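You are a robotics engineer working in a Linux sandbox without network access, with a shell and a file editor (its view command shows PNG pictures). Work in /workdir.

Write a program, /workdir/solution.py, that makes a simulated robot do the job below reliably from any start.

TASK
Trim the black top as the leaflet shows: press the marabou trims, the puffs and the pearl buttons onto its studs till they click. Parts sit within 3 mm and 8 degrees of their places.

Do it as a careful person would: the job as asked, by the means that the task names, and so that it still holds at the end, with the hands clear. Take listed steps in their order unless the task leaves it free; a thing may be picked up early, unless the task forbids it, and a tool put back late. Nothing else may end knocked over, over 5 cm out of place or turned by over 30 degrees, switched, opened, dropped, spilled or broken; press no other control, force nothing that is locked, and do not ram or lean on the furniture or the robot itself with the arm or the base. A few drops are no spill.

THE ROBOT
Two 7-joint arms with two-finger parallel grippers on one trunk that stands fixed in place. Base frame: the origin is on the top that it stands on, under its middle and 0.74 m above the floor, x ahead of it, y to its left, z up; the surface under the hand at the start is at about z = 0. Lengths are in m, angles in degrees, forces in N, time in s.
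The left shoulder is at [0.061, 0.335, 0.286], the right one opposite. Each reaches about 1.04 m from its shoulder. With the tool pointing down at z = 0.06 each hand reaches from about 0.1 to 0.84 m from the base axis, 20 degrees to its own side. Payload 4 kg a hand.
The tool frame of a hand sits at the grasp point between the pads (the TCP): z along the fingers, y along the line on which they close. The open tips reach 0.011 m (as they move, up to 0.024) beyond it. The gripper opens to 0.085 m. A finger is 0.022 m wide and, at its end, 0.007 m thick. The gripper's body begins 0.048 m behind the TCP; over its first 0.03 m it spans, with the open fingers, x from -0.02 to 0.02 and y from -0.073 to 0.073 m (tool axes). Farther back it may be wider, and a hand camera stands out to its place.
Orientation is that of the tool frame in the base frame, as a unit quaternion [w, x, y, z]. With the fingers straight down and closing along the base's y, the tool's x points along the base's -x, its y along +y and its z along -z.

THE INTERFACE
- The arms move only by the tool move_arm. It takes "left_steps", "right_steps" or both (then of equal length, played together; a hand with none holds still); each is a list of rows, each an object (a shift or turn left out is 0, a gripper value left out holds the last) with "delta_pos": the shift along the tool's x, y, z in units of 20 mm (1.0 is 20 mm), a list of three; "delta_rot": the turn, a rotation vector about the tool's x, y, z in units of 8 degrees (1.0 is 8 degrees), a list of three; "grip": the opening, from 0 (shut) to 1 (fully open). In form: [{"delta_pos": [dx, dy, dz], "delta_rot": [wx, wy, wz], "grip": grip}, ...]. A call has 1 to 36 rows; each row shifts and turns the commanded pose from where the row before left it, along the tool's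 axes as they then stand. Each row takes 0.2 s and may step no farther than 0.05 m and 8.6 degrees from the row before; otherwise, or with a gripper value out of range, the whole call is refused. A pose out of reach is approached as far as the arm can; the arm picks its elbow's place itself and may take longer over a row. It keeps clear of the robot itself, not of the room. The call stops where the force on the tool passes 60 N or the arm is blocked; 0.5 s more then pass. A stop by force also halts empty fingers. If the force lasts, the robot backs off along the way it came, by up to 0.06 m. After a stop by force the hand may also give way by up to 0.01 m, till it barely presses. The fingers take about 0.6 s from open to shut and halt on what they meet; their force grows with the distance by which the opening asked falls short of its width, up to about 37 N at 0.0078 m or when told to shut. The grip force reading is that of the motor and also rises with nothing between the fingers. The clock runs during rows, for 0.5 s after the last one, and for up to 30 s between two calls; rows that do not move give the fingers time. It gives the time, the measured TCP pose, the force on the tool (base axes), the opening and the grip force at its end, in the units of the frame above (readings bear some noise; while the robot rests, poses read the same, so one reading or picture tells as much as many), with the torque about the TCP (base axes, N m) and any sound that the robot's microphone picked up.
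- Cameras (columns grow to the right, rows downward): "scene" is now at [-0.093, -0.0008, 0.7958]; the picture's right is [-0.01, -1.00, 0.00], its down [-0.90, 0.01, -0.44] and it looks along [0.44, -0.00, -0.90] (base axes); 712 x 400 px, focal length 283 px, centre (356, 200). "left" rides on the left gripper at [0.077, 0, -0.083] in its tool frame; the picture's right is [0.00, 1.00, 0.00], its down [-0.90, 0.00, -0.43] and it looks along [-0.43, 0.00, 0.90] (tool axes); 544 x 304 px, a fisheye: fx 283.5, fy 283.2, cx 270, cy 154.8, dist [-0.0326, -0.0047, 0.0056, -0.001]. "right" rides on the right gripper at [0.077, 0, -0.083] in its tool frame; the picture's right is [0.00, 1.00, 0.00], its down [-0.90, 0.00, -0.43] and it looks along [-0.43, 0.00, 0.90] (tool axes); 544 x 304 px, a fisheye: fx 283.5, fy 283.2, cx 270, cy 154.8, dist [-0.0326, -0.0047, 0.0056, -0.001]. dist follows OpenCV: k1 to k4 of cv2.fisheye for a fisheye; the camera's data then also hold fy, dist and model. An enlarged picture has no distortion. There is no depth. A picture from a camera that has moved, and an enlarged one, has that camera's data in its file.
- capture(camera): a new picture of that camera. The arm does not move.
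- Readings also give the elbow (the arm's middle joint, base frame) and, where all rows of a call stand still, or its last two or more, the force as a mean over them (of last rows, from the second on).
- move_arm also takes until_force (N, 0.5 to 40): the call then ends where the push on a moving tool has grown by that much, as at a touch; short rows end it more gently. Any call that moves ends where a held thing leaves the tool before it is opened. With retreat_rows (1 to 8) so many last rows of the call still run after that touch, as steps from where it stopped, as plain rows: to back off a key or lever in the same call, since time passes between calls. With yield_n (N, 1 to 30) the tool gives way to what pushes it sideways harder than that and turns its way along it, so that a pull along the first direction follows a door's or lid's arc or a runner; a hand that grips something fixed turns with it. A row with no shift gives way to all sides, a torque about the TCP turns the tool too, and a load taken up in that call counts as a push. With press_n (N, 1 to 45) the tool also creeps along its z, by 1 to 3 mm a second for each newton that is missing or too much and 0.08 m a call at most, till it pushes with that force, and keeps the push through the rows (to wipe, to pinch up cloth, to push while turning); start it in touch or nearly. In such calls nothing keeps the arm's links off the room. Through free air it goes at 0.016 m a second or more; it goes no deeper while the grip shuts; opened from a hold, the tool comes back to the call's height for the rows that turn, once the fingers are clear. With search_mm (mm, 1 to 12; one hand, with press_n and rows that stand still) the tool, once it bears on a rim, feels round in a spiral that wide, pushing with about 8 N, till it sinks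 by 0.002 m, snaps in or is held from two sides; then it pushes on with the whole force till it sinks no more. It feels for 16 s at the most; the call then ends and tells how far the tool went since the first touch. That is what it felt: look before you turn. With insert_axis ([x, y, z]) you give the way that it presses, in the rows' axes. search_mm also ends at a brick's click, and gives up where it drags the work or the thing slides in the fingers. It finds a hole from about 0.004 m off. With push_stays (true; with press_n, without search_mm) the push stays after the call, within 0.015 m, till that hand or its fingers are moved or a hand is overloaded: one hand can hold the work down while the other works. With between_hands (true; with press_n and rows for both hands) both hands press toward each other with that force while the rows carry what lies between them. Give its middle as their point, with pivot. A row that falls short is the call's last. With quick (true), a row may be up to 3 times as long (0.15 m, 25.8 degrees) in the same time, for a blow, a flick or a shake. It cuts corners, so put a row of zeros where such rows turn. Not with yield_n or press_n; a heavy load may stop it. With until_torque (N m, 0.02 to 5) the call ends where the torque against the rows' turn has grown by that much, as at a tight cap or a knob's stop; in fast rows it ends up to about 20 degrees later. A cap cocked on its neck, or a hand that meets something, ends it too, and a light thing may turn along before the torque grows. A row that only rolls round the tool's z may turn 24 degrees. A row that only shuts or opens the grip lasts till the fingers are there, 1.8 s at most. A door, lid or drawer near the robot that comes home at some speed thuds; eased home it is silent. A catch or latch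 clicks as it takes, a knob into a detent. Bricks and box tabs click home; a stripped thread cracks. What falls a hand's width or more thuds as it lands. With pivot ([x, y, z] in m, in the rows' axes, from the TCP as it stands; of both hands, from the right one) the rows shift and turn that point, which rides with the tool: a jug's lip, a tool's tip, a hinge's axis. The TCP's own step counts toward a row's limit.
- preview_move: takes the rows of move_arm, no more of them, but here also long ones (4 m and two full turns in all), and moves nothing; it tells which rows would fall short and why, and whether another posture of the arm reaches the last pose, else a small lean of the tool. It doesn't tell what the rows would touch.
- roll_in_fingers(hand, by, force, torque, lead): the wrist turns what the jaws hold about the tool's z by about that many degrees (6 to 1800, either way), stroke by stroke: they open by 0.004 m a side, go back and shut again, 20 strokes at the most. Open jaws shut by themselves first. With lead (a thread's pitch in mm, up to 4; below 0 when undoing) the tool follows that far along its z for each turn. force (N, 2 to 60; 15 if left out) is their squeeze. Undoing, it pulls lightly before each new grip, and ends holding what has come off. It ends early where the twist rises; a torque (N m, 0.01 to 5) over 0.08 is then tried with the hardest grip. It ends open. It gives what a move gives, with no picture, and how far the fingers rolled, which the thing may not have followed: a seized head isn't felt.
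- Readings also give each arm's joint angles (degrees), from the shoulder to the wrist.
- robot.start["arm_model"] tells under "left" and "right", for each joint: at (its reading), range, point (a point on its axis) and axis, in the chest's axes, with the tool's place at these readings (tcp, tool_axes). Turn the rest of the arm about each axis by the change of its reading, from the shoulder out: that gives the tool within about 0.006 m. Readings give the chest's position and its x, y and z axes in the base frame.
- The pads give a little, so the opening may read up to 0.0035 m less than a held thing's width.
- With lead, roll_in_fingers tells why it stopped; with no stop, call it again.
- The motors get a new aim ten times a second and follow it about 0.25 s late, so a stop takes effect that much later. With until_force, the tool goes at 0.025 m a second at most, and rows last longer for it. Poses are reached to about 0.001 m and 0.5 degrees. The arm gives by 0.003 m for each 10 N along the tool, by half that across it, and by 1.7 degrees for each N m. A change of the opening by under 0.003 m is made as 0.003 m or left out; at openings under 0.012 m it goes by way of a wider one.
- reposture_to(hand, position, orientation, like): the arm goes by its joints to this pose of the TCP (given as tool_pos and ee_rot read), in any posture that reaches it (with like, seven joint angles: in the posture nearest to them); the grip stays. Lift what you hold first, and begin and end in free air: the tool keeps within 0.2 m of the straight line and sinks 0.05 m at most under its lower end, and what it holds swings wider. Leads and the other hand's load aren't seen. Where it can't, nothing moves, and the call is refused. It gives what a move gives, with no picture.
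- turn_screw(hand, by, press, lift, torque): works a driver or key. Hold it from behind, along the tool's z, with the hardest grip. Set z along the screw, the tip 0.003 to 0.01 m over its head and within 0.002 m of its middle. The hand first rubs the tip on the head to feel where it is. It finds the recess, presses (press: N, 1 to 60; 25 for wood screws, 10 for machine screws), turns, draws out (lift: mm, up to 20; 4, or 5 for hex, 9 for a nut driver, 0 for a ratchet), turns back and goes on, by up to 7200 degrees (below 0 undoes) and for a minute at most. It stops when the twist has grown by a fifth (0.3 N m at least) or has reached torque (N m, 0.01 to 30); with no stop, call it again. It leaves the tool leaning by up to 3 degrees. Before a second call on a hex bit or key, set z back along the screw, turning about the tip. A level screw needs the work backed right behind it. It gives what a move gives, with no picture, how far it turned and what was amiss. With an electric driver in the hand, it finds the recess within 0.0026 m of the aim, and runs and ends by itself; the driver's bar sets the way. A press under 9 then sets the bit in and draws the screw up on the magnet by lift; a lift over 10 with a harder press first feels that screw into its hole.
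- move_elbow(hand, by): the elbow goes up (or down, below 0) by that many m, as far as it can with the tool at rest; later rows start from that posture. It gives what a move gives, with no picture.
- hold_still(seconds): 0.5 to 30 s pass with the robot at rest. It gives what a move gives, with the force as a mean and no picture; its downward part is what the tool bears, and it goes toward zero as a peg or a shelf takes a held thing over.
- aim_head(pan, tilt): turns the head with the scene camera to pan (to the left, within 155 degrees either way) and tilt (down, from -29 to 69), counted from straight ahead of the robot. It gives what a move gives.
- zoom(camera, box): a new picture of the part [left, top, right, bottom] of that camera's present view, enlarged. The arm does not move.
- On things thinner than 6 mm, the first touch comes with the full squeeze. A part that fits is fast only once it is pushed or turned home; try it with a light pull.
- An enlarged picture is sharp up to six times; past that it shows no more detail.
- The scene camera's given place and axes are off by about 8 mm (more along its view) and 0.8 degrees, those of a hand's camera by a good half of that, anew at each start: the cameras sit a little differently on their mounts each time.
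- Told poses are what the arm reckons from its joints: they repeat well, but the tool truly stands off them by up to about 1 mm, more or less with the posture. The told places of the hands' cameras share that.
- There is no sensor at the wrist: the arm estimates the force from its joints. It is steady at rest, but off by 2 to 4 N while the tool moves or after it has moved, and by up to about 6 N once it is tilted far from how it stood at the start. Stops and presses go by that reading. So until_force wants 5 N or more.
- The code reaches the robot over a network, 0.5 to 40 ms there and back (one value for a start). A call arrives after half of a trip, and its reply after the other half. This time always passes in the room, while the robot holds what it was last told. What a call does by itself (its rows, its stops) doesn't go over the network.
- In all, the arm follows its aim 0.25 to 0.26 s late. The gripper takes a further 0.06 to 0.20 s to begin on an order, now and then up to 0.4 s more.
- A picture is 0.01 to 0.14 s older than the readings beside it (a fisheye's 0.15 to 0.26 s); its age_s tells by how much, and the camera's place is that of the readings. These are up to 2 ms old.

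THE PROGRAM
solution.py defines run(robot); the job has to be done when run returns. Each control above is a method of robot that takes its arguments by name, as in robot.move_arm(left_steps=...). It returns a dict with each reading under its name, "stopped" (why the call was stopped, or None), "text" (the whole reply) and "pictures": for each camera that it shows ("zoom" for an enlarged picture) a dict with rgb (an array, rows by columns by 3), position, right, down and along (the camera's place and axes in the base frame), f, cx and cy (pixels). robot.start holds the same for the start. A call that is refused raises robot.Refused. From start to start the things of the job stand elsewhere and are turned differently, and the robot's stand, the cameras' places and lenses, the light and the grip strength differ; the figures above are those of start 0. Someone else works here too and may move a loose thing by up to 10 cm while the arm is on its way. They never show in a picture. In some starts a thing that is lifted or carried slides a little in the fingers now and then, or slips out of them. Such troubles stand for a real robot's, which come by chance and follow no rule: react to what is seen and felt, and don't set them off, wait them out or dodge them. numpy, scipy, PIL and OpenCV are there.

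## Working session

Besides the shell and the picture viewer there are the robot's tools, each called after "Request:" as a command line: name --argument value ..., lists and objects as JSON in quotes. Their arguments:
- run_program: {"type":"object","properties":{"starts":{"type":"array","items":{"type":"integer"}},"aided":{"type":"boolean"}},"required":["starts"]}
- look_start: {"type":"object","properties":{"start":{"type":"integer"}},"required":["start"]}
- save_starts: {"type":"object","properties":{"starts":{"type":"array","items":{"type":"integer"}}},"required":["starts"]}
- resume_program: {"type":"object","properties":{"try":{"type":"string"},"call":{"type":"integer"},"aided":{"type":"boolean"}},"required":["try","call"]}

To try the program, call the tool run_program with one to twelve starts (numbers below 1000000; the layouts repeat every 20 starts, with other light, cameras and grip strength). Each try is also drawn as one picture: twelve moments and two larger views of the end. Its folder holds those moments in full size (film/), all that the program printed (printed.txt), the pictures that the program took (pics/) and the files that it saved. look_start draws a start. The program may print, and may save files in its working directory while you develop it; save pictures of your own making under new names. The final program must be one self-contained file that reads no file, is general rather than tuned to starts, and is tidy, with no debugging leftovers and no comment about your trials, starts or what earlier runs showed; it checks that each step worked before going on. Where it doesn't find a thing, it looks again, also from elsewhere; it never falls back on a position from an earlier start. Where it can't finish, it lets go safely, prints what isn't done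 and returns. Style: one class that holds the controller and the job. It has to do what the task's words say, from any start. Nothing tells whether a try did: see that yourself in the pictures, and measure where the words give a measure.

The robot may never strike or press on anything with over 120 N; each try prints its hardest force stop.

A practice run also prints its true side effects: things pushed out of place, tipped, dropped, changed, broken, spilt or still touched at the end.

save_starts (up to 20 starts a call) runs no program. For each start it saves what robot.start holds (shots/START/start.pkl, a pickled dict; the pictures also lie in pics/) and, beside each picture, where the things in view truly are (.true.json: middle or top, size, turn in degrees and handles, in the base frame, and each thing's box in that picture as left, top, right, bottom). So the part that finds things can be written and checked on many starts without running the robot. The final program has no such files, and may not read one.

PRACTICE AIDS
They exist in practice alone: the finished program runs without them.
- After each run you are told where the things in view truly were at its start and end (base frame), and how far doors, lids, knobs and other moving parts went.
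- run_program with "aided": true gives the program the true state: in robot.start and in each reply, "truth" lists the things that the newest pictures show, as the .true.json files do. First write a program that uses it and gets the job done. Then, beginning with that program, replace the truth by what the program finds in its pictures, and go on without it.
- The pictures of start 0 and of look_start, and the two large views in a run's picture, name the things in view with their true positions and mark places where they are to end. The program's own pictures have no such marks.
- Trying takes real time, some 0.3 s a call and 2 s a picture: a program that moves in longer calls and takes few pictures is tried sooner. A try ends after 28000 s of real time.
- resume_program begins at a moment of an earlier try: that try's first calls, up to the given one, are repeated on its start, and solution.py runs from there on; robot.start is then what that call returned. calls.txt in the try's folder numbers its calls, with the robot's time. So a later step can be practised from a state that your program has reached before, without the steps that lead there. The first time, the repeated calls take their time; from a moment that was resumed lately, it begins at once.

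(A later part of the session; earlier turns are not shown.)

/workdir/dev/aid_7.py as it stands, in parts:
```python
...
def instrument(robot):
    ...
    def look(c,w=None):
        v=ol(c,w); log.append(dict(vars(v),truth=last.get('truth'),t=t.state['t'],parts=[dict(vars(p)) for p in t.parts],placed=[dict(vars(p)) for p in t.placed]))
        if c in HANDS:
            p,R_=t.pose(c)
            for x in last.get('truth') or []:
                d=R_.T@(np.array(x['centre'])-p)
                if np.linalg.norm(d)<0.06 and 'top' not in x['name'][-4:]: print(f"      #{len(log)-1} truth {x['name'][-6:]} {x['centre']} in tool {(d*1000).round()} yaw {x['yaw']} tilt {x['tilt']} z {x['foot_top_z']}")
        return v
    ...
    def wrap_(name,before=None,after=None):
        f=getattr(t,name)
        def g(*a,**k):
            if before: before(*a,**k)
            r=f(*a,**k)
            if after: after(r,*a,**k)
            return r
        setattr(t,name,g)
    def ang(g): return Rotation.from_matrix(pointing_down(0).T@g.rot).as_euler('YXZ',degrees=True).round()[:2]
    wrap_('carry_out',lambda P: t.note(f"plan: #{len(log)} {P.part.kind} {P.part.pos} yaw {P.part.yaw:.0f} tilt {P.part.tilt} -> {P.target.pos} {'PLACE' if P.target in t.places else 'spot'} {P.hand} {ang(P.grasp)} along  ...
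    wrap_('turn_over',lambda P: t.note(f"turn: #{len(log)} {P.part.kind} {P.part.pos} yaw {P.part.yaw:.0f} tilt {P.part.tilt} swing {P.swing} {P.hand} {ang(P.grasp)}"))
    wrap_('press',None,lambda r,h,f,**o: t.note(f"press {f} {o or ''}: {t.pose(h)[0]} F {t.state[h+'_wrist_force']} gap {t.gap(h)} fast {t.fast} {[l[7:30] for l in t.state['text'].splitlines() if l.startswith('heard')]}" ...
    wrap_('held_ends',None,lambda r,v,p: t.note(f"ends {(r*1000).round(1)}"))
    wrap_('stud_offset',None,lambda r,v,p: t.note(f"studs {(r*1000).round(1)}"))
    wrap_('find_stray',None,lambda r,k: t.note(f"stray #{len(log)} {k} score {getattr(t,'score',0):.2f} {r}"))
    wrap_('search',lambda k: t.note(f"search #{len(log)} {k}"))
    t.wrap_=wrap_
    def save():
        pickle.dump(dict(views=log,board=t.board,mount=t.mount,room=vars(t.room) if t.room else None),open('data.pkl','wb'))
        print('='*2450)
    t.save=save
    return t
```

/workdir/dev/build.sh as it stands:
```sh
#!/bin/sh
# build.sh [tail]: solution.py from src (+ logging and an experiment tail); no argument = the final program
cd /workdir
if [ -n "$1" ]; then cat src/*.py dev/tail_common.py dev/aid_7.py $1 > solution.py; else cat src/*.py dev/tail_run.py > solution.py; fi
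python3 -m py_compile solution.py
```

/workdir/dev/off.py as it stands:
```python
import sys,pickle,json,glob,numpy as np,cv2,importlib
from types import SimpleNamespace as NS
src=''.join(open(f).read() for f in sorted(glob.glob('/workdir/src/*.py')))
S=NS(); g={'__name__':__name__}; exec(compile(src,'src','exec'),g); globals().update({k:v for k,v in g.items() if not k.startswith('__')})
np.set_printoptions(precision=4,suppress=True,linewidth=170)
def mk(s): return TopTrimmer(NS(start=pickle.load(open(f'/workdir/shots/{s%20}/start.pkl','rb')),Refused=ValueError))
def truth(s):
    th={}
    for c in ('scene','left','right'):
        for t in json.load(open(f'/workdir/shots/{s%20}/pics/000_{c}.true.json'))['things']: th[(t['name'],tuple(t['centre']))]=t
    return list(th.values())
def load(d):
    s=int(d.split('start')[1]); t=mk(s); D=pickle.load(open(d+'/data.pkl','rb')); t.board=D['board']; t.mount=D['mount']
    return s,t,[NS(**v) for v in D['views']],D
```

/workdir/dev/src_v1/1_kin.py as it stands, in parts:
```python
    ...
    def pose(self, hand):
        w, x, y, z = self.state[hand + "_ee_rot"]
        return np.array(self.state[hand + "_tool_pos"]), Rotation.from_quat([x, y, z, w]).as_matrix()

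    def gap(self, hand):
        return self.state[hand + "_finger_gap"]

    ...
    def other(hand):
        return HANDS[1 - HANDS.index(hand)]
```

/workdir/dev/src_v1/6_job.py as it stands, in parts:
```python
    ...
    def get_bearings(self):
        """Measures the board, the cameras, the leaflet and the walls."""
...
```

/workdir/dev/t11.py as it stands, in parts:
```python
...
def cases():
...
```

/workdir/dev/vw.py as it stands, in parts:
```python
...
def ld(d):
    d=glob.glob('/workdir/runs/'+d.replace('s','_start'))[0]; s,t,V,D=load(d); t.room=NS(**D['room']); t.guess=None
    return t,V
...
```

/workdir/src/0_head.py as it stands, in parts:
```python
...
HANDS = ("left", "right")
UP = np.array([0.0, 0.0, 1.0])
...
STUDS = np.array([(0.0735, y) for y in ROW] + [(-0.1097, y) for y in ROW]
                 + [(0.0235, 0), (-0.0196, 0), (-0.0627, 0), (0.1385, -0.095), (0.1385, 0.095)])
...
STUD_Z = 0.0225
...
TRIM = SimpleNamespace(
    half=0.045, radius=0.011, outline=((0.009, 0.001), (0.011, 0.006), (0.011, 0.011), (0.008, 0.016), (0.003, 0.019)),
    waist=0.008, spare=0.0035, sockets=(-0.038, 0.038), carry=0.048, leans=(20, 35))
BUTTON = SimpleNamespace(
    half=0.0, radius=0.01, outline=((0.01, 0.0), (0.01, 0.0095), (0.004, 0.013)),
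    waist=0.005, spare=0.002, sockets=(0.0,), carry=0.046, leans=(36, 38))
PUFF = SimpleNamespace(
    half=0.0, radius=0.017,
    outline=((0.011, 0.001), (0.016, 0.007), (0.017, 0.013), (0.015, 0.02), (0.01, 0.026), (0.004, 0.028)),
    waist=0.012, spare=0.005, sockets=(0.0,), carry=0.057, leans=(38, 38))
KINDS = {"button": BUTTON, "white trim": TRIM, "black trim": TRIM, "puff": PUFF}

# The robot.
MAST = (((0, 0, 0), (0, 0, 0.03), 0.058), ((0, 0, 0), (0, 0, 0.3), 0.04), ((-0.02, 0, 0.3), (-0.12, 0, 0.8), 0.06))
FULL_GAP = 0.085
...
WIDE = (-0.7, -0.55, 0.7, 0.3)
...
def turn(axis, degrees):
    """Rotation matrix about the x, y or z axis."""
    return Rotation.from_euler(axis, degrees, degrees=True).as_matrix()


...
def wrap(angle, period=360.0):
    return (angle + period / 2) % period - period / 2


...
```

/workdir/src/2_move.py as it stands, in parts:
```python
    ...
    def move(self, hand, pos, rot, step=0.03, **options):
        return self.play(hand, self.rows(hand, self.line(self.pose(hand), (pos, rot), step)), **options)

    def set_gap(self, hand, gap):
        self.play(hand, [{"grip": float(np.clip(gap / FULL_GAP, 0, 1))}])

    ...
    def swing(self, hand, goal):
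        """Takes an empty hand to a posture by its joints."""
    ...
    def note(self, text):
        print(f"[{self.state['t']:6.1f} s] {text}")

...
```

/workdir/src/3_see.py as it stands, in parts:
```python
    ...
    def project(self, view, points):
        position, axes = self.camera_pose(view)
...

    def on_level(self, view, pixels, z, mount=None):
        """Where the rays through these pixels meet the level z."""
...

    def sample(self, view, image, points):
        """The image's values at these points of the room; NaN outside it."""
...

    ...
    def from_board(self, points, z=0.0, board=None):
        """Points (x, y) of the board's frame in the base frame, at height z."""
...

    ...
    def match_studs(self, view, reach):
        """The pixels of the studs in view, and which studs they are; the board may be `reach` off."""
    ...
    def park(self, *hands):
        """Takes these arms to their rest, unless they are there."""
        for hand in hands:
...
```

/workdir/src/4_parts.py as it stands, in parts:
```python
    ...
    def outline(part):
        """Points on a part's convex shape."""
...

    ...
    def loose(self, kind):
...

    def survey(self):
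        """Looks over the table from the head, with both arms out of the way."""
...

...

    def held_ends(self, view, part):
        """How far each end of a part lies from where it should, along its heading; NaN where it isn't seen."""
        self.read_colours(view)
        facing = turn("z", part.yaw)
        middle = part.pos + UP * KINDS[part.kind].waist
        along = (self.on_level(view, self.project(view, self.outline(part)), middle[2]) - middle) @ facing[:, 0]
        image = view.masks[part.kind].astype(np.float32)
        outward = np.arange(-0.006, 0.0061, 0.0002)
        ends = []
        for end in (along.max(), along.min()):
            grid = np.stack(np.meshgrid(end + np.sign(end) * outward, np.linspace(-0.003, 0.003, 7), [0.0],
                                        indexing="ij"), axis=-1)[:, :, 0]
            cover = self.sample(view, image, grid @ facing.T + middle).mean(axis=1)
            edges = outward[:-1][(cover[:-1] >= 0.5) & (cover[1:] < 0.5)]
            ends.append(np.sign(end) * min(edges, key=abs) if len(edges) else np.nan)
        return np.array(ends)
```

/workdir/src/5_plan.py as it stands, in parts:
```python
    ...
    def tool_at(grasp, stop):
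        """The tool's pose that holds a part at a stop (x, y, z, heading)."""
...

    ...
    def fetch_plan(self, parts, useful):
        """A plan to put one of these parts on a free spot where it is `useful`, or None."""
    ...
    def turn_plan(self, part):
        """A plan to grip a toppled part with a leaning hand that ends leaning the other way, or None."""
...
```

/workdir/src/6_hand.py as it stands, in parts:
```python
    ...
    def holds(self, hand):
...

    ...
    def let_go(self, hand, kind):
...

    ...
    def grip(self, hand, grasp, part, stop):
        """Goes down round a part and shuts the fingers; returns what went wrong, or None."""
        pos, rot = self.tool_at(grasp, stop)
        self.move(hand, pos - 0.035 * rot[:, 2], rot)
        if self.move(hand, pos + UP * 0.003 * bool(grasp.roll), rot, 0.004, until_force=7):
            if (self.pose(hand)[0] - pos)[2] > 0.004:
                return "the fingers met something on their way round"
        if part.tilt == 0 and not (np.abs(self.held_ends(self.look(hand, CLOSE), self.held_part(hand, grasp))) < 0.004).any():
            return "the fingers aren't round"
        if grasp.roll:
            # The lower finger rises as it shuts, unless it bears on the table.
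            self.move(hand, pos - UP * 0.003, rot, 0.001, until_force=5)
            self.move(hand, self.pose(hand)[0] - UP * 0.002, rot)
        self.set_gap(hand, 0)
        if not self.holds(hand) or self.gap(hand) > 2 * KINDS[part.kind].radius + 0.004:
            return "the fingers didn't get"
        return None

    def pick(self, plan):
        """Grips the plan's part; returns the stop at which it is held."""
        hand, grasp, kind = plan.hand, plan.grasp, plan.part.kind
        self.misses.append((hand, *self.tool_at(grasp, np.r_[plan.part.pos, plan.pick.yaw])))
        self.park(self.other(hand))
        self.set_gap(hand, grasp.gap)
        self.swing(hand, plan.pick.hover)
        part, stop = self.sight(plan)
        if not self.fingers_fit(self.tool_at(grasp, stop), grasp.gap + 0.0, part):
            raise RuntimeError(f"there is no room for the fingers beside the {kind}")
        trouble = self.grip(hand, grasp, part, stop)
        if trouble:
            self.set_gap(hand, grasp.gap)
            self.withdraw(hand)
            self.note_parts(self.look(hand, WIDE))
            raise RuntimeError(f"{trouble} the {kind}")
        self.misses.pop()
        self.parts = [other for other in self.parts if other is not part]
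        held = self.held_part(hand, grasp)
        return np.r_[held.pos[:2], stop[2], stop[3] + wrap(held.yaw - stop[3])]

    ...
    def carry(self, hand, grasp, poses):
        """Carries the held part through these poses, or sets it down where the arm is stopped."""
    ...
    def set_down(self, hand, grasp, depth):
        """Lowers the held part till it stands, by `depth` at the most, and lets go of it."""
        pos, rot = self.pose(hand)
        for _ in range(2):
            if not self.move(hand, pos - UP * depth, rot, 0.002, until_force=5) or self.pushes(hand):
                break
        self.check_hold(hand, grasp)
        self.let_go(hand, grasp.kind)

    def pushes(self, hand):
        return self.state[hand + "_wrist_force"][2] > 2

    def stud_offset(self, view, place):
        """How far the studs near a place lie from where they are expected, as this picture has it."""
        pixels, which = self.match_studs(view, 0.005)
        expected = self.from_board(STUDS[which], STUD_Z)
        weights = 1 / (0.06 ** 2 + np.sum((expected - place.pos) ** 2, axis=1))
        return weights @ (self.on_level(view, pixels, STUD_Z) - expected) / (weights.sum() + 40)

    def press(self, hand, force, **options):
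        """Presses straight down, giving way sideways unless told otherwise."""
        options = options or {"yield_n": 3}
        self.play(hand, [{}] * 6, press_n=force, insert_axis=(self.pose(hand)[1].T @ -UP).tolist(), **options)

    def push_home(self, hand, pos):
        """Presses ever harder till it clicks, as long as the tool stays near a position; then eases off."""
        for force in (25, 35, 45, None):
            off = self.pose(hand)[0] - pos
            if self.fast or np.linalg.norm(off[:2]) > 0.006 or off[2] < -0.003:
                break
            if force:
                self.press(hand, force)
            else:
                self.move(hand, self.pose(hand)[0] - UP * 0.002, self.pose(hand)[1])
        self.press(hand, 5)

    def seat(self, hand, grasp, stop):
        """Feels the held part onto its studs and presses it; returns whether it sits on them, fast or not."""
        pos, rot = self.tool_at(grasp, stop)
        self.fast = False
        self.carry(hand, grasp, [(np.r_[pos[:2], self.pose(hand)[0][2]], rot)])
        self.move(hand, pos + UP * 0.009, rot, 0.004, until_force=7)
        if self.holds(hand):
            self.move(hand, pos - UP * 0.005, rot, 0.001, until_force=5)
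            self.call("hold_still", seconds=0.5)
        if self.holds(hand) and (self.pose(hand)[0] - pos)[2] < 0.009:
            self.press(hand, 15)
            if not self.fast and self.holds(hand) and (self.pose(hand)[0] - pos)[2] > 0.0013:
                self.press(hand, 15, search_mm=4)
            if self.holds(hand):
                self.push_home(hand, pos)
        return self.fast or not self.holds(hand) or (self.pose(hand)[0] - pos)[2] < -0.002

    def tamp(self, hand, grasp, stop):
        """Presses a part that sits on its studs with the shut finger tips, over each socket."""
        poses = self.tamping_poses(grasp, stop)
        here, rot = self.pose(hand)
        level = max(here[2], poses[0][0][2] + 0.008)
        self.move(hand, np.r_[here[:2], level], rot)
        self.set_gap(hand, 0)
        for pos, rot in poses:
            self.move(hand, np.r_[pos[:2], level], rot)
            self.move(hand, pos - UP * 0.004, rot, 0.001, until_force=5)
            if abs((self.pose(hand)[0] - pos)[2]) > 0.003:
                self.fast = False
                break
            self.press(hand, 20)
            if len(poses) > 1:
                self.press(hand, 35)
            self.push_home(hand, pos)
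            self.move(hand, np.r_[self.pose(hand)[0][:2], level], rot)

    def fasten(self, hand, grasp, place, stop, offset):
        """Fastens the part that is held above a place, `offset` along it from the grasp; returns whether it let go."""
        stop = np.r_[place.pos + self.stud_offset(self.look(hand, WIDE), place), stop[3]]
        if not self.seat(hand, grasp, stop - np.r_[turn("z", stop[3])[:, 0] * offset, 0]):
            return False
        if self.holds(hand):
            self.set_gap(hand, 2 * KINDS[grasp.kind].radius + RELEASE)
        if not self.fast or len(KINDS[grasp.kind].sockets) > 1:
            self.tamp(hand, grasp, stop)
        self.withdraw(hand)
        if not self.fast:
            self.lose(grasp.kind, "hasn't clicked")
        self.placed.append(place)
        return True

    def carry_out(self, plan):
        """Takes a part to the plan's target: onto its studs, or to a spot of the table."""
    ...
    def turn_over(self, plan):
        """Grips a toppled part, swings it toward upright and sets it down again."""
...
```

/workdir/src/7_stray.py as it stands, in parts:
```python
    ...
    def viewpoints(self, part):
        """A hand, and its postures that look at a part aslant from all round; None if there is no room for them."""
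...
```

View /workdir/v/a.png

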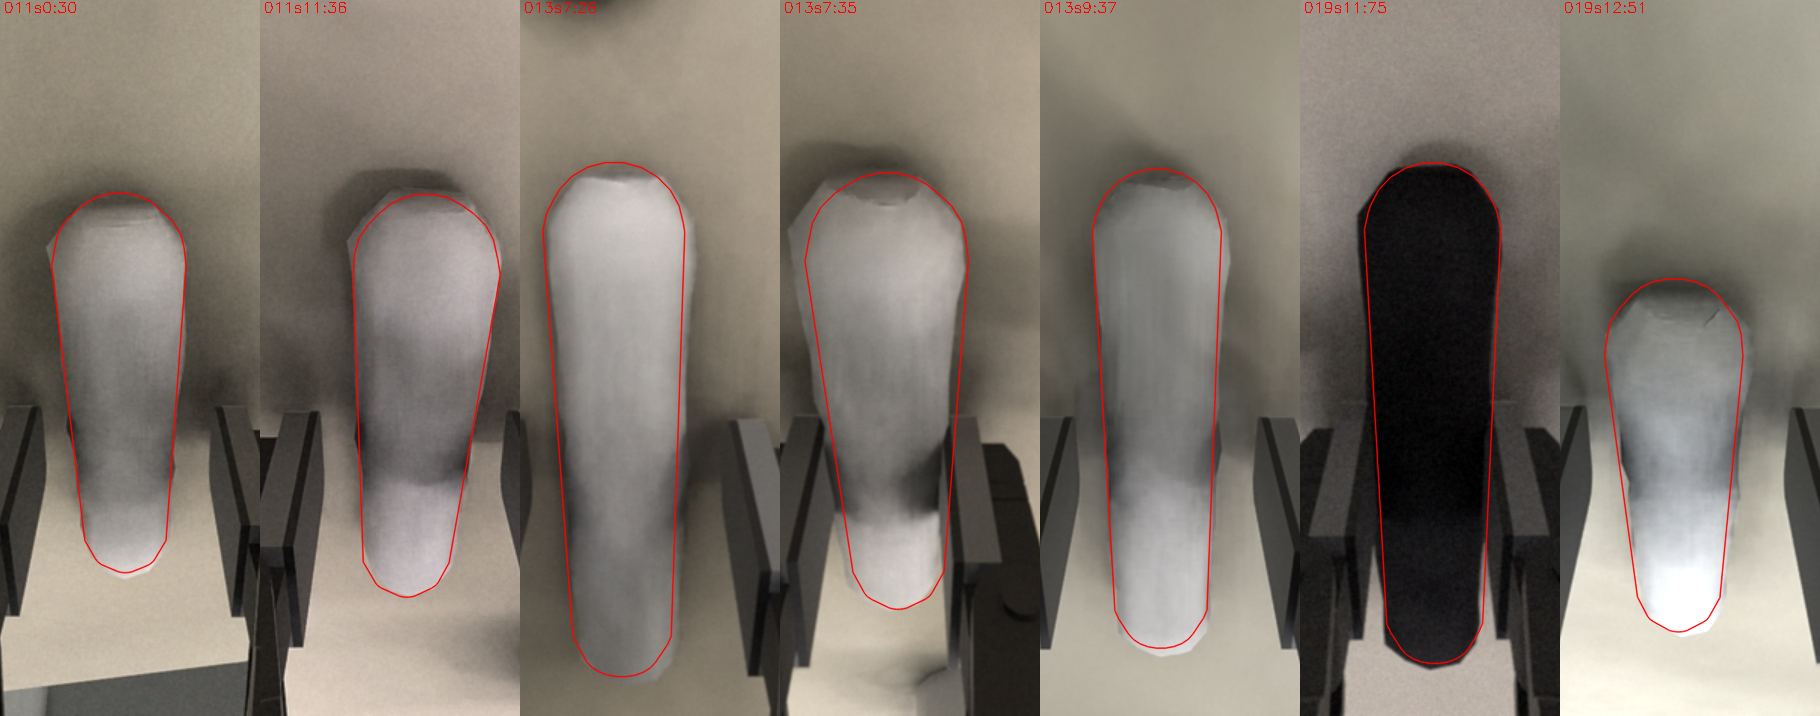

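```bash
cd /workdir/dev; cat > t13.py <<'EOF'
from t11 import *
C=list(cases())
def prof(self,view,part,wid=.003):
    facing = turn("z", part.yaw)
    middle = part.pos + UP * KINDS[part.kind].waist
    along = (self.on_level(view, self.project(view, self.outline(part)), middle[2]) - middle) @ facing[:, 0]
    L=np.log(view.rgb.astype('f4')+6); out=[]
    for end in (along.max(),along.min()):
        grid=np.stack(np.meshgrid(end+np.sign(end)*O,np.linspace(-wid,wid,25),[0.],indexing='ij'),axis=-1)[:,:,0]
        out.append(self.sample(view,L,grid@facing.T+middle).mean(axis=1))
    return out
O=np.arange(-0.008,0.0081,0.0002)
D=[(a,i,p.kind,t.held_ends(v,p),prof(t,v,p)) for a,i,t,v,p,g in C if g<.0225 or (p.kind=='puff' and g<.036)]
pickle.dump(D,open('/tmp/prof.pkl','wb'))
EOF
python3 t13.py; cat > t14.py <<'EOF'
import pickle,numpy as np
from scipy import ndimage
np.set_printoptions(precision=2,suppress=True,linewidth=170)
D=pickle.load(open('/tmp/prof.pkl','rb')); O=np.arange(-0.008,0.0081,0.0002)*1e3
W={'white trim':[(-1,0,1)],'black trim':[(-1,-1,-1)],'puff':[(1,-1,0),(1,-2,1)],'button':[(1,0,-1),(0,1,-1)]}
for k,ws in W.items():
  for w in ws:
    for sg in (2,4):
        R=[]
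        for a,i,kind,e0,pr in D:
            if kind!=k: continue
            g=[-ndimage.gaussian_filter1d(np.nan_to_num(p@np.array(w,float)),sg,order=1,mode='nearest')*sg*2.5 for p in pr]
            R.append([e0[0]*1e3,e0[1]*1e3,O[g[0].argmax()],-O[g[1].argmax()],g[0].max(),g[1].max()])
        R=np.array(R); q=[0,5,25,50,75,95,100]
        print(k,w,sg,len(R),'\n  mask diff',np.nanpercentile(R[:,0]-R[:,1],q),'\n  edge diff',np.percentile(R[:,2]-R[:,3],q),'near',np.percentile(R[:,2],[5,50,95]),'far',np.percentile(R[:,3],[5,50,95]),'str',np.percentile(R[:,4],[0,50]),np.percentile(R[:,5],[0,5,50]))
EOF
python3 t14.py
```

```text
white trim (-1, 0, 1) 2 61 
  mask diff [-3.8  -2.52 -0.4  -0.    0.4   1.4   2.4 ] 
  edge diff [-2.2 -0.4 -0.   0.8  1.2  2.4  3. ] near [-1.6 -0.2  2. ] far [-2.2 -0.6  1.4] str [0.03 0.06] [0.03 0.03 0.05]
white trim (-1, 0, 1) 4 61 
  mask diff [-3.8  -2.52 -0.4  -0.    0.4   1.4   2.4 ] 
  edge diff [-1.6 -0.6 -0.   0.4  0.8  2.2  2.6] near [-1.6 -0.2  1.8] far [-2.  -0.6  1.4] str [0.04 0.09] [0.05 0.05 0.09]
black trim (-1, -1, -1) 2 62 
  mask diff [-5.6  -3.76 -0.8  -0.2   0.2   0.6   1.  ] 
  edge diff [-5.6  -0.    0.45  1.    1.2   1.79  2.  ] near [-0.8  0.2  1.2] far [-2.  -0.8  1. ] str [1.79 3.12] [0.08 1.49 2.3 ]
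black trim (-1, -1, -1) 4 62 
  mask diff [-5.6  -3.76 -0.8  -0.2   0.2   0.6   1.  ] 
  edge diff [-5.4   0.01  0.45  1.    1.2   1.6   1.8 ] near [-0.8  0.2  1.2] far [-2.  -0.7  1. ] str [2.89 3.9 ] [0.13 2.49 3.43]
puff (1, -1, 0) 2 54 
  mask diff [-1.8  -1.47 -0.4   0.1   0.4   1.4   1.6 ] 
  edge diff [-1.4  -1.2  -0.2   0.2   0.6   1.47  1.6 ] near [-2.  -0.6  0.4] far [-2.   -1.    1.34] str [0.21 0.25] [0.09 0.2  0.25]
puff (1, -1, 0) 4 54 
  mask diff [-1.8  -1.47 -0.4   0.1   0.4   1.4   1.6 ] 
  edge diff [-1.4 -1.2 -0.2  0.2  0.4  1.4  1.6] near [-2.  -0.6  0.4] far [-2.   -1.    1.34] str [0.3  0.33] [0.18 0.3  0.35]
puff (1, -2, 1) 2 54 
  mask diff [-1.8  -1.47 -0.4   0.1   0.4   1.4   1.6 ] 
  edge diff [-1.4 -1.4 -0.2  0.2  0.4  1.4  1.6] near [-2.2 -0.8  0.4] far [-1.87 -1.    1.34] str [0.32 0.41] [0.15 0.32 0.41]
puff (1, -2, 1) 4 54 
  mask diff [-1.8  -1.47 -0.4   0.1   0.4   1.4   1.6 ] 
  edge diff [-1.4 -1.4 -0.2  0.2  0.4  1.4  1.6] near [-2.  -0.6  0.4] far [-1.8  -1.    1.34] str [0.48 0.54] [0.29 0.51 0.58]
button (1, 0, -1) 2 53 
  mask diff [-1.   -0.8  -0.6  -0.6  -0.4  -0.23 -0.2 ] 
  edge diff [-8.8 -6.  -1.4 -1.2 -1.  -0.6  4. ] near [-2.   -1.   -0.12] far [-1.    0.2   4.96] str [0.38 0.46] [0.   0.01 0.3 ]
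button (1, 0, -1) 4 53 
  mask diff [-1.   -0.8  -0.6  -0.6  -0.4  -0.23 -0.2 ] 
  edge diff [-8.4  -6.12 -1.   -1.   -0.8  -0.52  6.  ] near [-2.   -1.   -0.04] far [-1.28  0.    5.08] str [0.63 0.74] [0.   0.01 0.31]
button (0, 1, -1) 2 53 
  mask diff [-1.   -0.8  -0.6  -0.6  -0.4  -0.23 -0.2 ] 
  edge diff [-8.   -6.16 -1.4  -1.4  -1.2  -1.    6.  ] near [-2.   -1.   -0.12] far [-1.    0.2   5.04] str [0.3  0.37] [0.   0.01 0.22]
button (0, 1, -1) 4 53 
  mask diff [-1.   -0.8  -0.6  -0.6  -0.4  -0.23 -0.2 ] 
  edge diff [-7.   -3.16 -1.2  -1.   -0.8   1.88  7.  ] near [-2.   -1.   -0.12] far [-3.56  0.    2.84] str [0.48 0.58] [0.   0.01 0.22]
```

```bash
cd /workdir/dev; cat > t15.py <<'EOF'
from vw import *
ims=[]
for d,a,b in (('019s9',108,114),('019s11',70,79),('019s9',58,65)):
    t,V=ld(d); row=[]
    cell=.0008; grid=t.from_board(np.stack(np.meshgrid(np.arange(0.02,-.2,-cell),np.arange(.22,-.22,-cell),indexing='ij'),-1),.03)
    A,B=(t.sample(V[i],np.log(cv2.GaussianBlur(V[i].rgb.astype('f4'),(0,0),1.0)+6),grid) for i in (a,b))
    print(V[a].camera,V[b].camera,V[a].rgb.shape,V[a].f)
    row=[np.clip((A-2.5)*130,0,255),np.clip((B-2.5)*130,0,255),np.clip(128+(B-A-np.nanmedian(B-A))*400,0,255)]
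    ims.append(np.nan_to_num(np.hstack(row))[...,::-1].astype('u1'))
cv2.imwrite('../v/a.png',np.vstack(ims))
EOF
python3 t15.py
```

```text
scene scene (400, 712, 3) 1102.8
scene scene (400, 712, 3) 1085.1
scene scene (400, 712, 3) 1102.8
```

View /workdir/v/a.png

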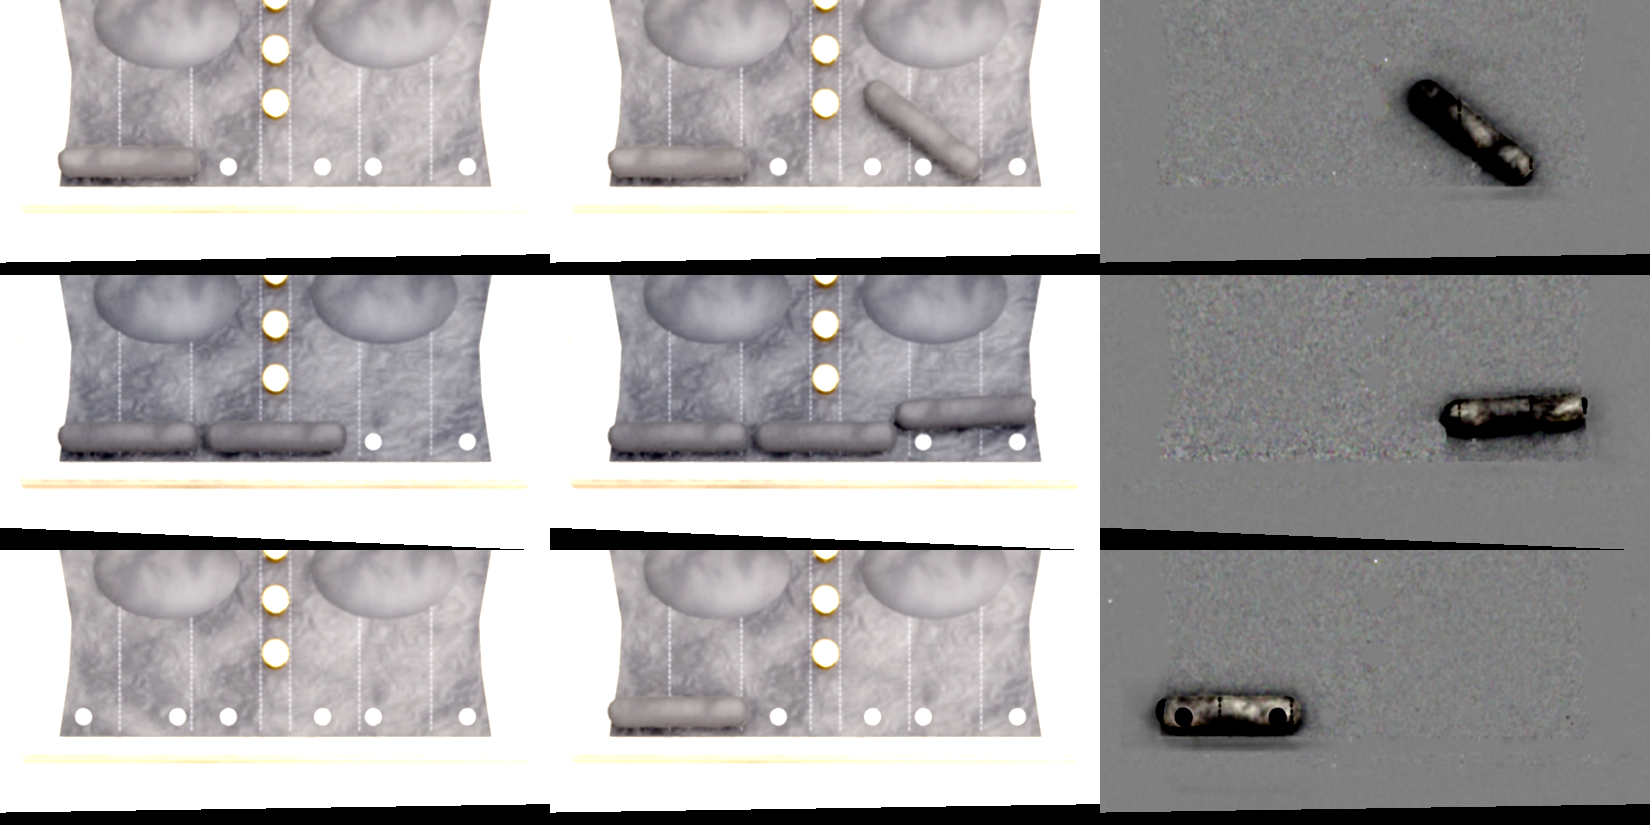

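```bash
cd /workdir
python3 - <<'EOF'
import re
def sub(f,a,b):
    s=open(f).read(); assert s.count(a)==1,(f,a,s.count(a)); open(f,'w').write(s.replace(a,b))
sub('src/0_head.py','outline=((0.01, 0.0), (0.01, 0.0095), (0.004, 0.013))','outline=((0.0096, 0.0), (0.0096, 0.0095), (0.004, 0.013))')
sub('src/0_head.py','''"black trim": TRIM, "puff": PUFF}
''','''"black trim": TRIM, "puff": PUFF}
# Weights of log red, green and blue by which each kind stands out from the table by about 4.
CONTRAST = {"button": (6, 0, -6), "white trim": (-32, 0, 32), "black trim": (-1, -1, -1), "puff": (12, -12, 0)}
''')
s=open('src/4_parts.py').read(); i=s.index('    def held_ends(')
s=s[:i]+'''    def held_ends(self, view, part):
        """How far each end of a part lies from where it should, along its heading; NaN where it isn't seen."""
        facing = turn("z", part.yaw)
        middle = part.pos + UP * KINDS[part.kind].waist
        along = (self.on_level(view, self.project(view, self.outline(part)), middle[2]) - middle) @ facing[:, 0]
        image = np.log(view.rgb.astype(np.float32) + 6) @ np.float32(CONTRAST[part.kind])
        outward = np.arange(-0.007, 0.0071, 0.0002)
        ends = []
        for end in (along.max(), along.min()):
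            grid = np.stack(np.meshgrid(end + np.sign(end) * outward, np.linspace(-0.003, 0.003, 25), [0.0],
                                        indexing="ij"), axis=-1)[:, :, 0]
            profile = self.sample(view, image, grid @ facing.T + middle).mean(axis=1)
            fall = np.nan_to_num(-10 * ndimage.gaussian_filter1d(profile, 4, order=1, mode="nearest"))
            ends.append(np.sign(end) * outward[fall.argmax()] if fall.max() > 1.2 else np.nan)
        return np.array(ends)
'''
open('src/4_parts.py','w').write(s)
sub('src/2_move.py','''    def set_gap(''','''    def feel(self, hand, pos, rot, step=0.001):
        """Moves toward a pose till the tool meets something; returns whether it did.

        The force reading wanders, so a stop counts only once the tool gets no farther.
        """
        last = None
        while self.move(hand, pos, rot, step, until_force=5):
            here = self.pose(hand)[0]
            if np.linalg.norm(self.state[hand + "_wrist_force"]) > 10 or (
                    last is not None and np.linalg.norm(here - last) < 0.0007):
                return True
            last = here
        return False

    def set_gap(''')
h='src/6_hand.py'
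sub(h,'''        if self.move(hand, pos + UP * 0.003 * bool(grasp.roll), rot, 0.004, until_force=7):
            if (self.pose(hand)[0] - pos)[2] > 0.004:
                return "the fingers met something on their way round"
''','''        if self.feel(hand, pos + UP * 0.003 * bool(grasp.roll), rot, 0.004) and (self.pose(hand)[0] - pos)[2] > 0.004:
            return "the fingers met something on their way round"
''')
sub(h,'''            self.move(hand, pos - UP * 0.003, rot, 0.001, until_force=5)
            self.move(hand, self.pose(hand)[0] - UP * 0.002, rot)
''','''            self.feel(hand, pos - UP * 0.003, rot)
''')
sub(h,'grasp.gap + 0.0','grasp.gap')
sub(h,'''        for _ in range(2):
            if not self.move(hand, pos - UP * depth, rot, 0.002, until_force=5) or self.pushes(hand):
                break
''','''        self.feel(hand, pos - UP * depth, rot, 0.002)
''')
sub(h,'''    def pushes(self, hand):
        return self.state[hand + "_wrist_force"][2] > 2

''','')
s=open(h).read(); i=s.index('    def stud_offset('); j=s.index('    def press(')
s=s[:i]+'''    def sight_studs(self, hand, place):
        """Where a place lies by the studs near it, as the hand above it sees them; from the side if they are hidden."""
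        pos, rot = self.pose(hand)
        aside = rot[:, 1] * [1, 1, 0] * 0.025 * np.sign(rot[:, 1] @ (self.from_board((0, 0)) - pos))
        offsets, weights = [np.zeros(3)], [40.0]
        for again in (False, True):
            if again:
                self.move(hand, pos + aside, rot)
            view = self.look(hand, WIDE)
            pixels, which = self.match_studs(view, 0.005)
            expected = self.from_board(STUDS[which], STUD_Z)
            offsets += list(self.on_level(view, pixels, STUD_Z) - expected)
            weights += list(1 / (0.06 ** 2 + np.sum((expected - place.pos) ** 2, axis=1)))
            if sum(weights) > 180:
                break
        return place.pos + np.average(offsets, axis=0, weights=weights)

'''+s[j:]
i=s.index('    def seat('); j=s.index('    def tamp(')
s=s[:i]+'''    def seat(self, hand, grasp, stop):
        """Feels the held part onto its studs and presses it; returns whether it sits on them, fast or not.

        A part that slides off a stud is set on again, a little against the way it slid.
        """
        pos, rot = self.tool_at(grasp, stop)
        self.fast = False
        aim = pos
        for _ in range(3):
            self.carry(hand, grasp, [(np.r_[aim[:2], self.pose(hand)[0][2]], rot)])
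            if not self.feel(hand, aim + UP * 0.009, rot, 0.004):
                self.feel(hand, aim - UP * 0.005, rot)
            if self.holds(hand) and 0.0013 < (self.pose(hand)[0] - pos)[2] < 0.007:
                self.press(hand, 15, search_mm=4)
            if self.holds(hand) and (self.pose(hand)[0] - pos)[2] < 0.007:
                self.push_home(hand, pos, 15)
            off = self.pose(hand)[0] - pos
            if self.fast or not self.holds(hand) or (off[2] < -0.002 and np.linalg.norm(off[:2]) < 0.005):
                return True
            self.carry(hand, grasp, [(self.pose(hand)[0] + UP * 0.012, rot), (pos + off * [1, 1, 0] + UP * 0.022, rot)])
            aim = aim - 0.0025 * off * [1, 1, 0] / np.linalg.norm(off[:2]).clip(0.002)
        return False

'''+s[j:]
s=s.replace('''    def push_home(self, hand, pos):''','''    def push_home(self, hand, pos, first):''').replace('for force in (25, 35, 45, None):','for force in (*range(first, 46, 10), None):')
s=s.replace('''            self.move(hand, pos - UP * 0.004, rot, 0.001, until_force=5)
''','''            self.feel(hand, pos - UP * 0.004, rot)
''').replace('''            self.press(hand, 20)
            if len(poses) > 1:
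                self.press(hand, 35)
            self.push_home(hand, pos)
''','''            if self.fast:
                self.press(hand, 35)
            self.push_home(hand, pos, 25)
''').replace('''place.pos + self.stud_offset(self.look(hand, WIDE), place), stop[3]]''','''self.sight_studs(hand, place), stop[3]]''')
open(h,'w').write(s)
a='dev/aid_7.py'
sub(a,'''    wrap_('stud_offset',None,lambda r,v,p: t.note(f"studs {(r*1000).round(1)}"))
''','''    wrap_('sight_studs',None,lambda r,h,p: t.note(f"studs {((r-p.pos)*1000).round(1)}"))
    wrap_('seat',None,lambda r,h,g,s: t.note(f"seat {g.kind} {r} off {((t.pose(h)[0]-t.tool_at(g,s)[0])*1000).round(1)}"))
    wrap_('move',None,lambda r,h,p,R,step=0,**o: o.get('until_force') and r and t.note(f"touch {((t.pose(h)[0]-p)*1000).round(1)} F {t.state[h+'_wrist_force']}"))
''')
EOF
cat > dev/aid_9.py <<'EOF'
# turning experiment
def run(robot):
    t=instrument(robot)
    try:
        t.get_bearings(); t.survey(); t.before=t.overview
        for kind,n in (('puff',5),('button',5),('white trim',6),('black trim',6)):
            try: cycle(t,kind,n)
            except (RuntimeError,robot.Refused) as e:
                print('STOP',e)
                for h in HANDS:
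                    if t.gap(h)<.036 and t.pose(h)[0][2]<.1: t.let_go(h,'puff')
                t.astray=False; t.survey()
    except Exception: print(traceback.format_exc())
    t.save()
def pics(t,part):
    vp=t.viewpoints(part)
    if not vp: print('no viewpoints'); return
    hand,qs=vp; t.park(t.other(hand)); w=.36 if KINDS[part.kind].half else .17; n=len(t.log)
    for q in qs: t.swing(hand,q); t.look(hand,(-w,-w,w,w))
    x=min(t.last['truth'],key=lambda x:np.linalg.norm(np.array(x['centre'])-part.pos))
    t.note(f"PICS {part.kind} #{n}-{len(t.log)-1} est {part.pos} yaw {part.yaw:.0f} true {x['centre']} yaw {x['yaw']} tilt {x['tilt']} z {x['foot_top_z']}")
    return x
def cycle(t,kind,n):
    good=lambda p: t.viewpoints(p) and t.turn_plan(replace(p,tilt=120)) and t.turn_plan(replace(p,tilt=120,yaw=p.yaw+180))
    def ok(p):
        o=t.parts; t.parts=[x for x in o if x is not p]; r=good(p); t.parts=o; return r
    c=[p for p in t.loose(kind) if ok(p)]
    if not c:
        P=t.fetch_plan(t.loose(kind),good)
        if not P: print('no fetch',kind); return
        t.carry_out(P); c=[t.parts[-1]]
    part=c[0]; pics(t,part); t.dropped.add(kind); yaw=part.yaw
    for k in range(n):
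        part.tilt=120; part.yaw=yaw if not KINDS[kind].half else yaw+wrap(part.yaw-yaw,180)
        P=t.turn_plan(part)
        if not P: print('no turn plan'); return
        t.turn_over(P); part=t.parts[-1]
        x=pics(t,part)
        if x:
            part.pos=np.r_[x['centre'][:2],0]
EOF
sh dev/build.sh dev/aid_9.py
```

```text
(no output)
```

Request:
run_program --starts '[3,9,11,14]' --aided true

```text
start 3: the program ran to its end; ended at 240 s after 116 calls; force stops 0; side effects: none; picture: runs/020_start3/film.png
truly, at the start (base frame, m): marabou trim middle [0.331, 0.443, 0.01], turned 166.0 degrees; marabou trim middle [0.416, 0.33, 0.01], turned -89.0 degrees; marabou trim middle [0.049, 0.205, 0.01], turned -31.0 degrees; marabou trim middle [0.167, -0.313, 0.01], turned 48.0 degrees; marabou trim middle [0.346, -0.343, 0.01], turned -99.0 degrees; marabou trim middle [0.549, -0.355, 0.01], turned -59.0 degrees; marabou puff middle [0.217, 0.302, 0.014], turned -25.0 degrees; marabou puff middle [0.473, 0.277, 0.014], turned -137.0 degrees; pearl button middle [0.297, -0.358, 0.007], turned -170.0 degrees; pearl button middle [0.451, -0.343, 0.007], turned -84.0 degrees; pearl button middle [0.218, -0.418, 0.007], turned -49.0 degrees; trimming leaflet middle [0.539, 0.004, 0.133], turned -91.0 degrees
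truly, at the end (base frame, m): 
))
ValueError: min() iterable argument is empty

===========================================================================================================================================================================================================================================================================================================================================================================================================================================================================================================================================================================================================================================================================================================================================================================================================================================================================================================================================================================================================================================================================================================================================================================================================================================================================================================================================================================================================================================================================================================================================================================================================================================================================================================================================================================================================================================================================================================================================================================================================================================================================================================================================================================================================================================================================================================================================================================================================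=======================================================================================================================================

start 9: the program ran to its end; ended at 348 s after 201 calls; force stops 0; side effects: none; picture: runs/020_start9/film.png
truly, at the start (base frame, m): marabou trim middle [0.533, 0.338, 0.01], turned -84.0 degrees; marabou trim middle [0.178, 0.391, 0.01], turned -94.0 degrees; marabou trim middle [0.166, 0.18, 0.01], turned 57.0 degrees; marabou trim middle [0.371, -0.335, 0.01], turned 107.0 degrees; marabou trim middle [0.557, -0.495, 0.01], turned -79.0 degrees; marabou trim middle [0.586, -0.318, 0.01], turned -160.0 degrees; marabou puff middle [0.429, 0.445, 0.014], turned 170.0 degrees; marabou puff middle [0.347, 0.297, 0.014], turned 6.0 degrees; pearl button middle [0.493, -0.321, 0.007], turned -126.0 degrees; pearl button middle [0.523, -0.39, 0.007], turned 59.0 degrees; pearl button middle [0.455, -0.453, 0.007], turned -66.0 degrees; trimming leaflet middle [0.644, 0.0, 0.133], turned -90.0 degrees
truly, at the end (base frame, m): 
))
ValueError: min() iterable argument is empty

==========================================================================================================================================================================================================================================================================================================================================================================================================================================================================================================================================================================================================================================================================================================================================================================================================================================================================================================================================================================================================================================================================================================================================================================================================================================================================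========================================================================================================================================================================================================================================================================================================================================================================================================================================================================================================================================================================================================================================================================================================================================================================================================================================================================================================================================================================================================================================================================================================================================================================================================================================================================

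start 11: the program ran to its end; ended at 268 s after 144 calls; force stops 0; side effects: none; picture: runs/020_start11/film.png
truly, at the start (base frame, m): marabou trim middle [0.202, 0.428, 0.01], turned 2.0 degrees; marabou trim middle [0.405, 0.44, 0.01], turned 45.0 degrees; marabou trim middle [0.41, 0.301, 0.01], turned -157.0 degrees; marabou trim middle [0.416, -0.403, 0.01], turned 66.0 degrees; marabou trim middle [0.291, -0.337, 0.01], turned -88.0 degrees; marabou trim middle [0.627, -0.249, 0.01], turned 169.0 degrees; marabou puff middle [0.292, 0.247, 0.014], turned -57.0 degrees; marabou puff middle [0.155, 0.266, 0.014], turned 31.0 degrees; pearl button middle [0.572, -0.355, 0.007], turned 118.0 degrees; pearl button middle [0.511, -0.279, 0.007], turned 101.0 degrees; pearl button middle [0.595, -0.298, 0.007], turned -117.0 degrees; trimming leaflet middle [0.639, 0.0, 0.133], turned -91.0 degrees
truly, at the end (base frame, m): 
))
ValueError: min() iterable argument is empty

==================================================================================================================================================================================================================================================================================================================================================================================================================================================================================================================================================================================================================================================================================================================================================================================================================================================================================================================================================================================================================================================================================================================================================================================================================================================================================================================================================================================================================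================================================================================================================================================================================================================================================================================================================================================================================================================================================================================================================================================================================================================================================================================================================================================================================================================================================================================================================================================================================================================================================================================================================================

start 14: the program ran to its end; ended at 522 s after 277 calls; force stops 0; side effects: none; picture: runs/020_start14/film.png
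truly, at the start (base frame, m): marabou trim middle [0.238, 0.47, 0.01], turned 112.0 degrees; marabou trim middle [0.339, 0.368, 0.01], turned -81.0 degrees; marabou trim middle [0.36, 0.504, 0.01], turned 10.0 degrees; marabou trim middle [0.4, -0.185, 0.01], turned 175.0 degrees; marabou trim middle [0.399, -0.261, 0.01], turned -5.0 degrees; marabou trim middle [0.44, -0.395, 0.01], turned 82.0 degrees; marabou puff middle [0.173, 0.339, 0.014], turned 81.0 degrees; marabou puff middle [0.558, 0.315, 0.014], turned -166.0 degrees; pearl button middle [0.541, -0.257, 0.007], turned -45.0 degrees; pearl button middle [0.255, -0.317, 0.007], turned -20.0 degrees; pearl button middle [0.156, -0.296, 0.007], turned 52.0 degrees; trimming leaflet middle [0.595, 0.032, 0.133], turned -90.0 degrees
truly, at the end (base frame, m): 
))
ValueError: min() iterable argument is empty

================================================================================================================================================================================================================================================================================================================================================================================================================================================================================================================================================================================================================================================================================================================================================================================================================================================================================================================================================================================================================================================================================================================================================================================================================================================================================================================================================================================================================================================================================================================================================================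==================================================================================================================================================================================================================================================================================================================================================================================================================================================================================================================================================================================================================================================================================================================================================================================================================================================================================================================================================================================
```

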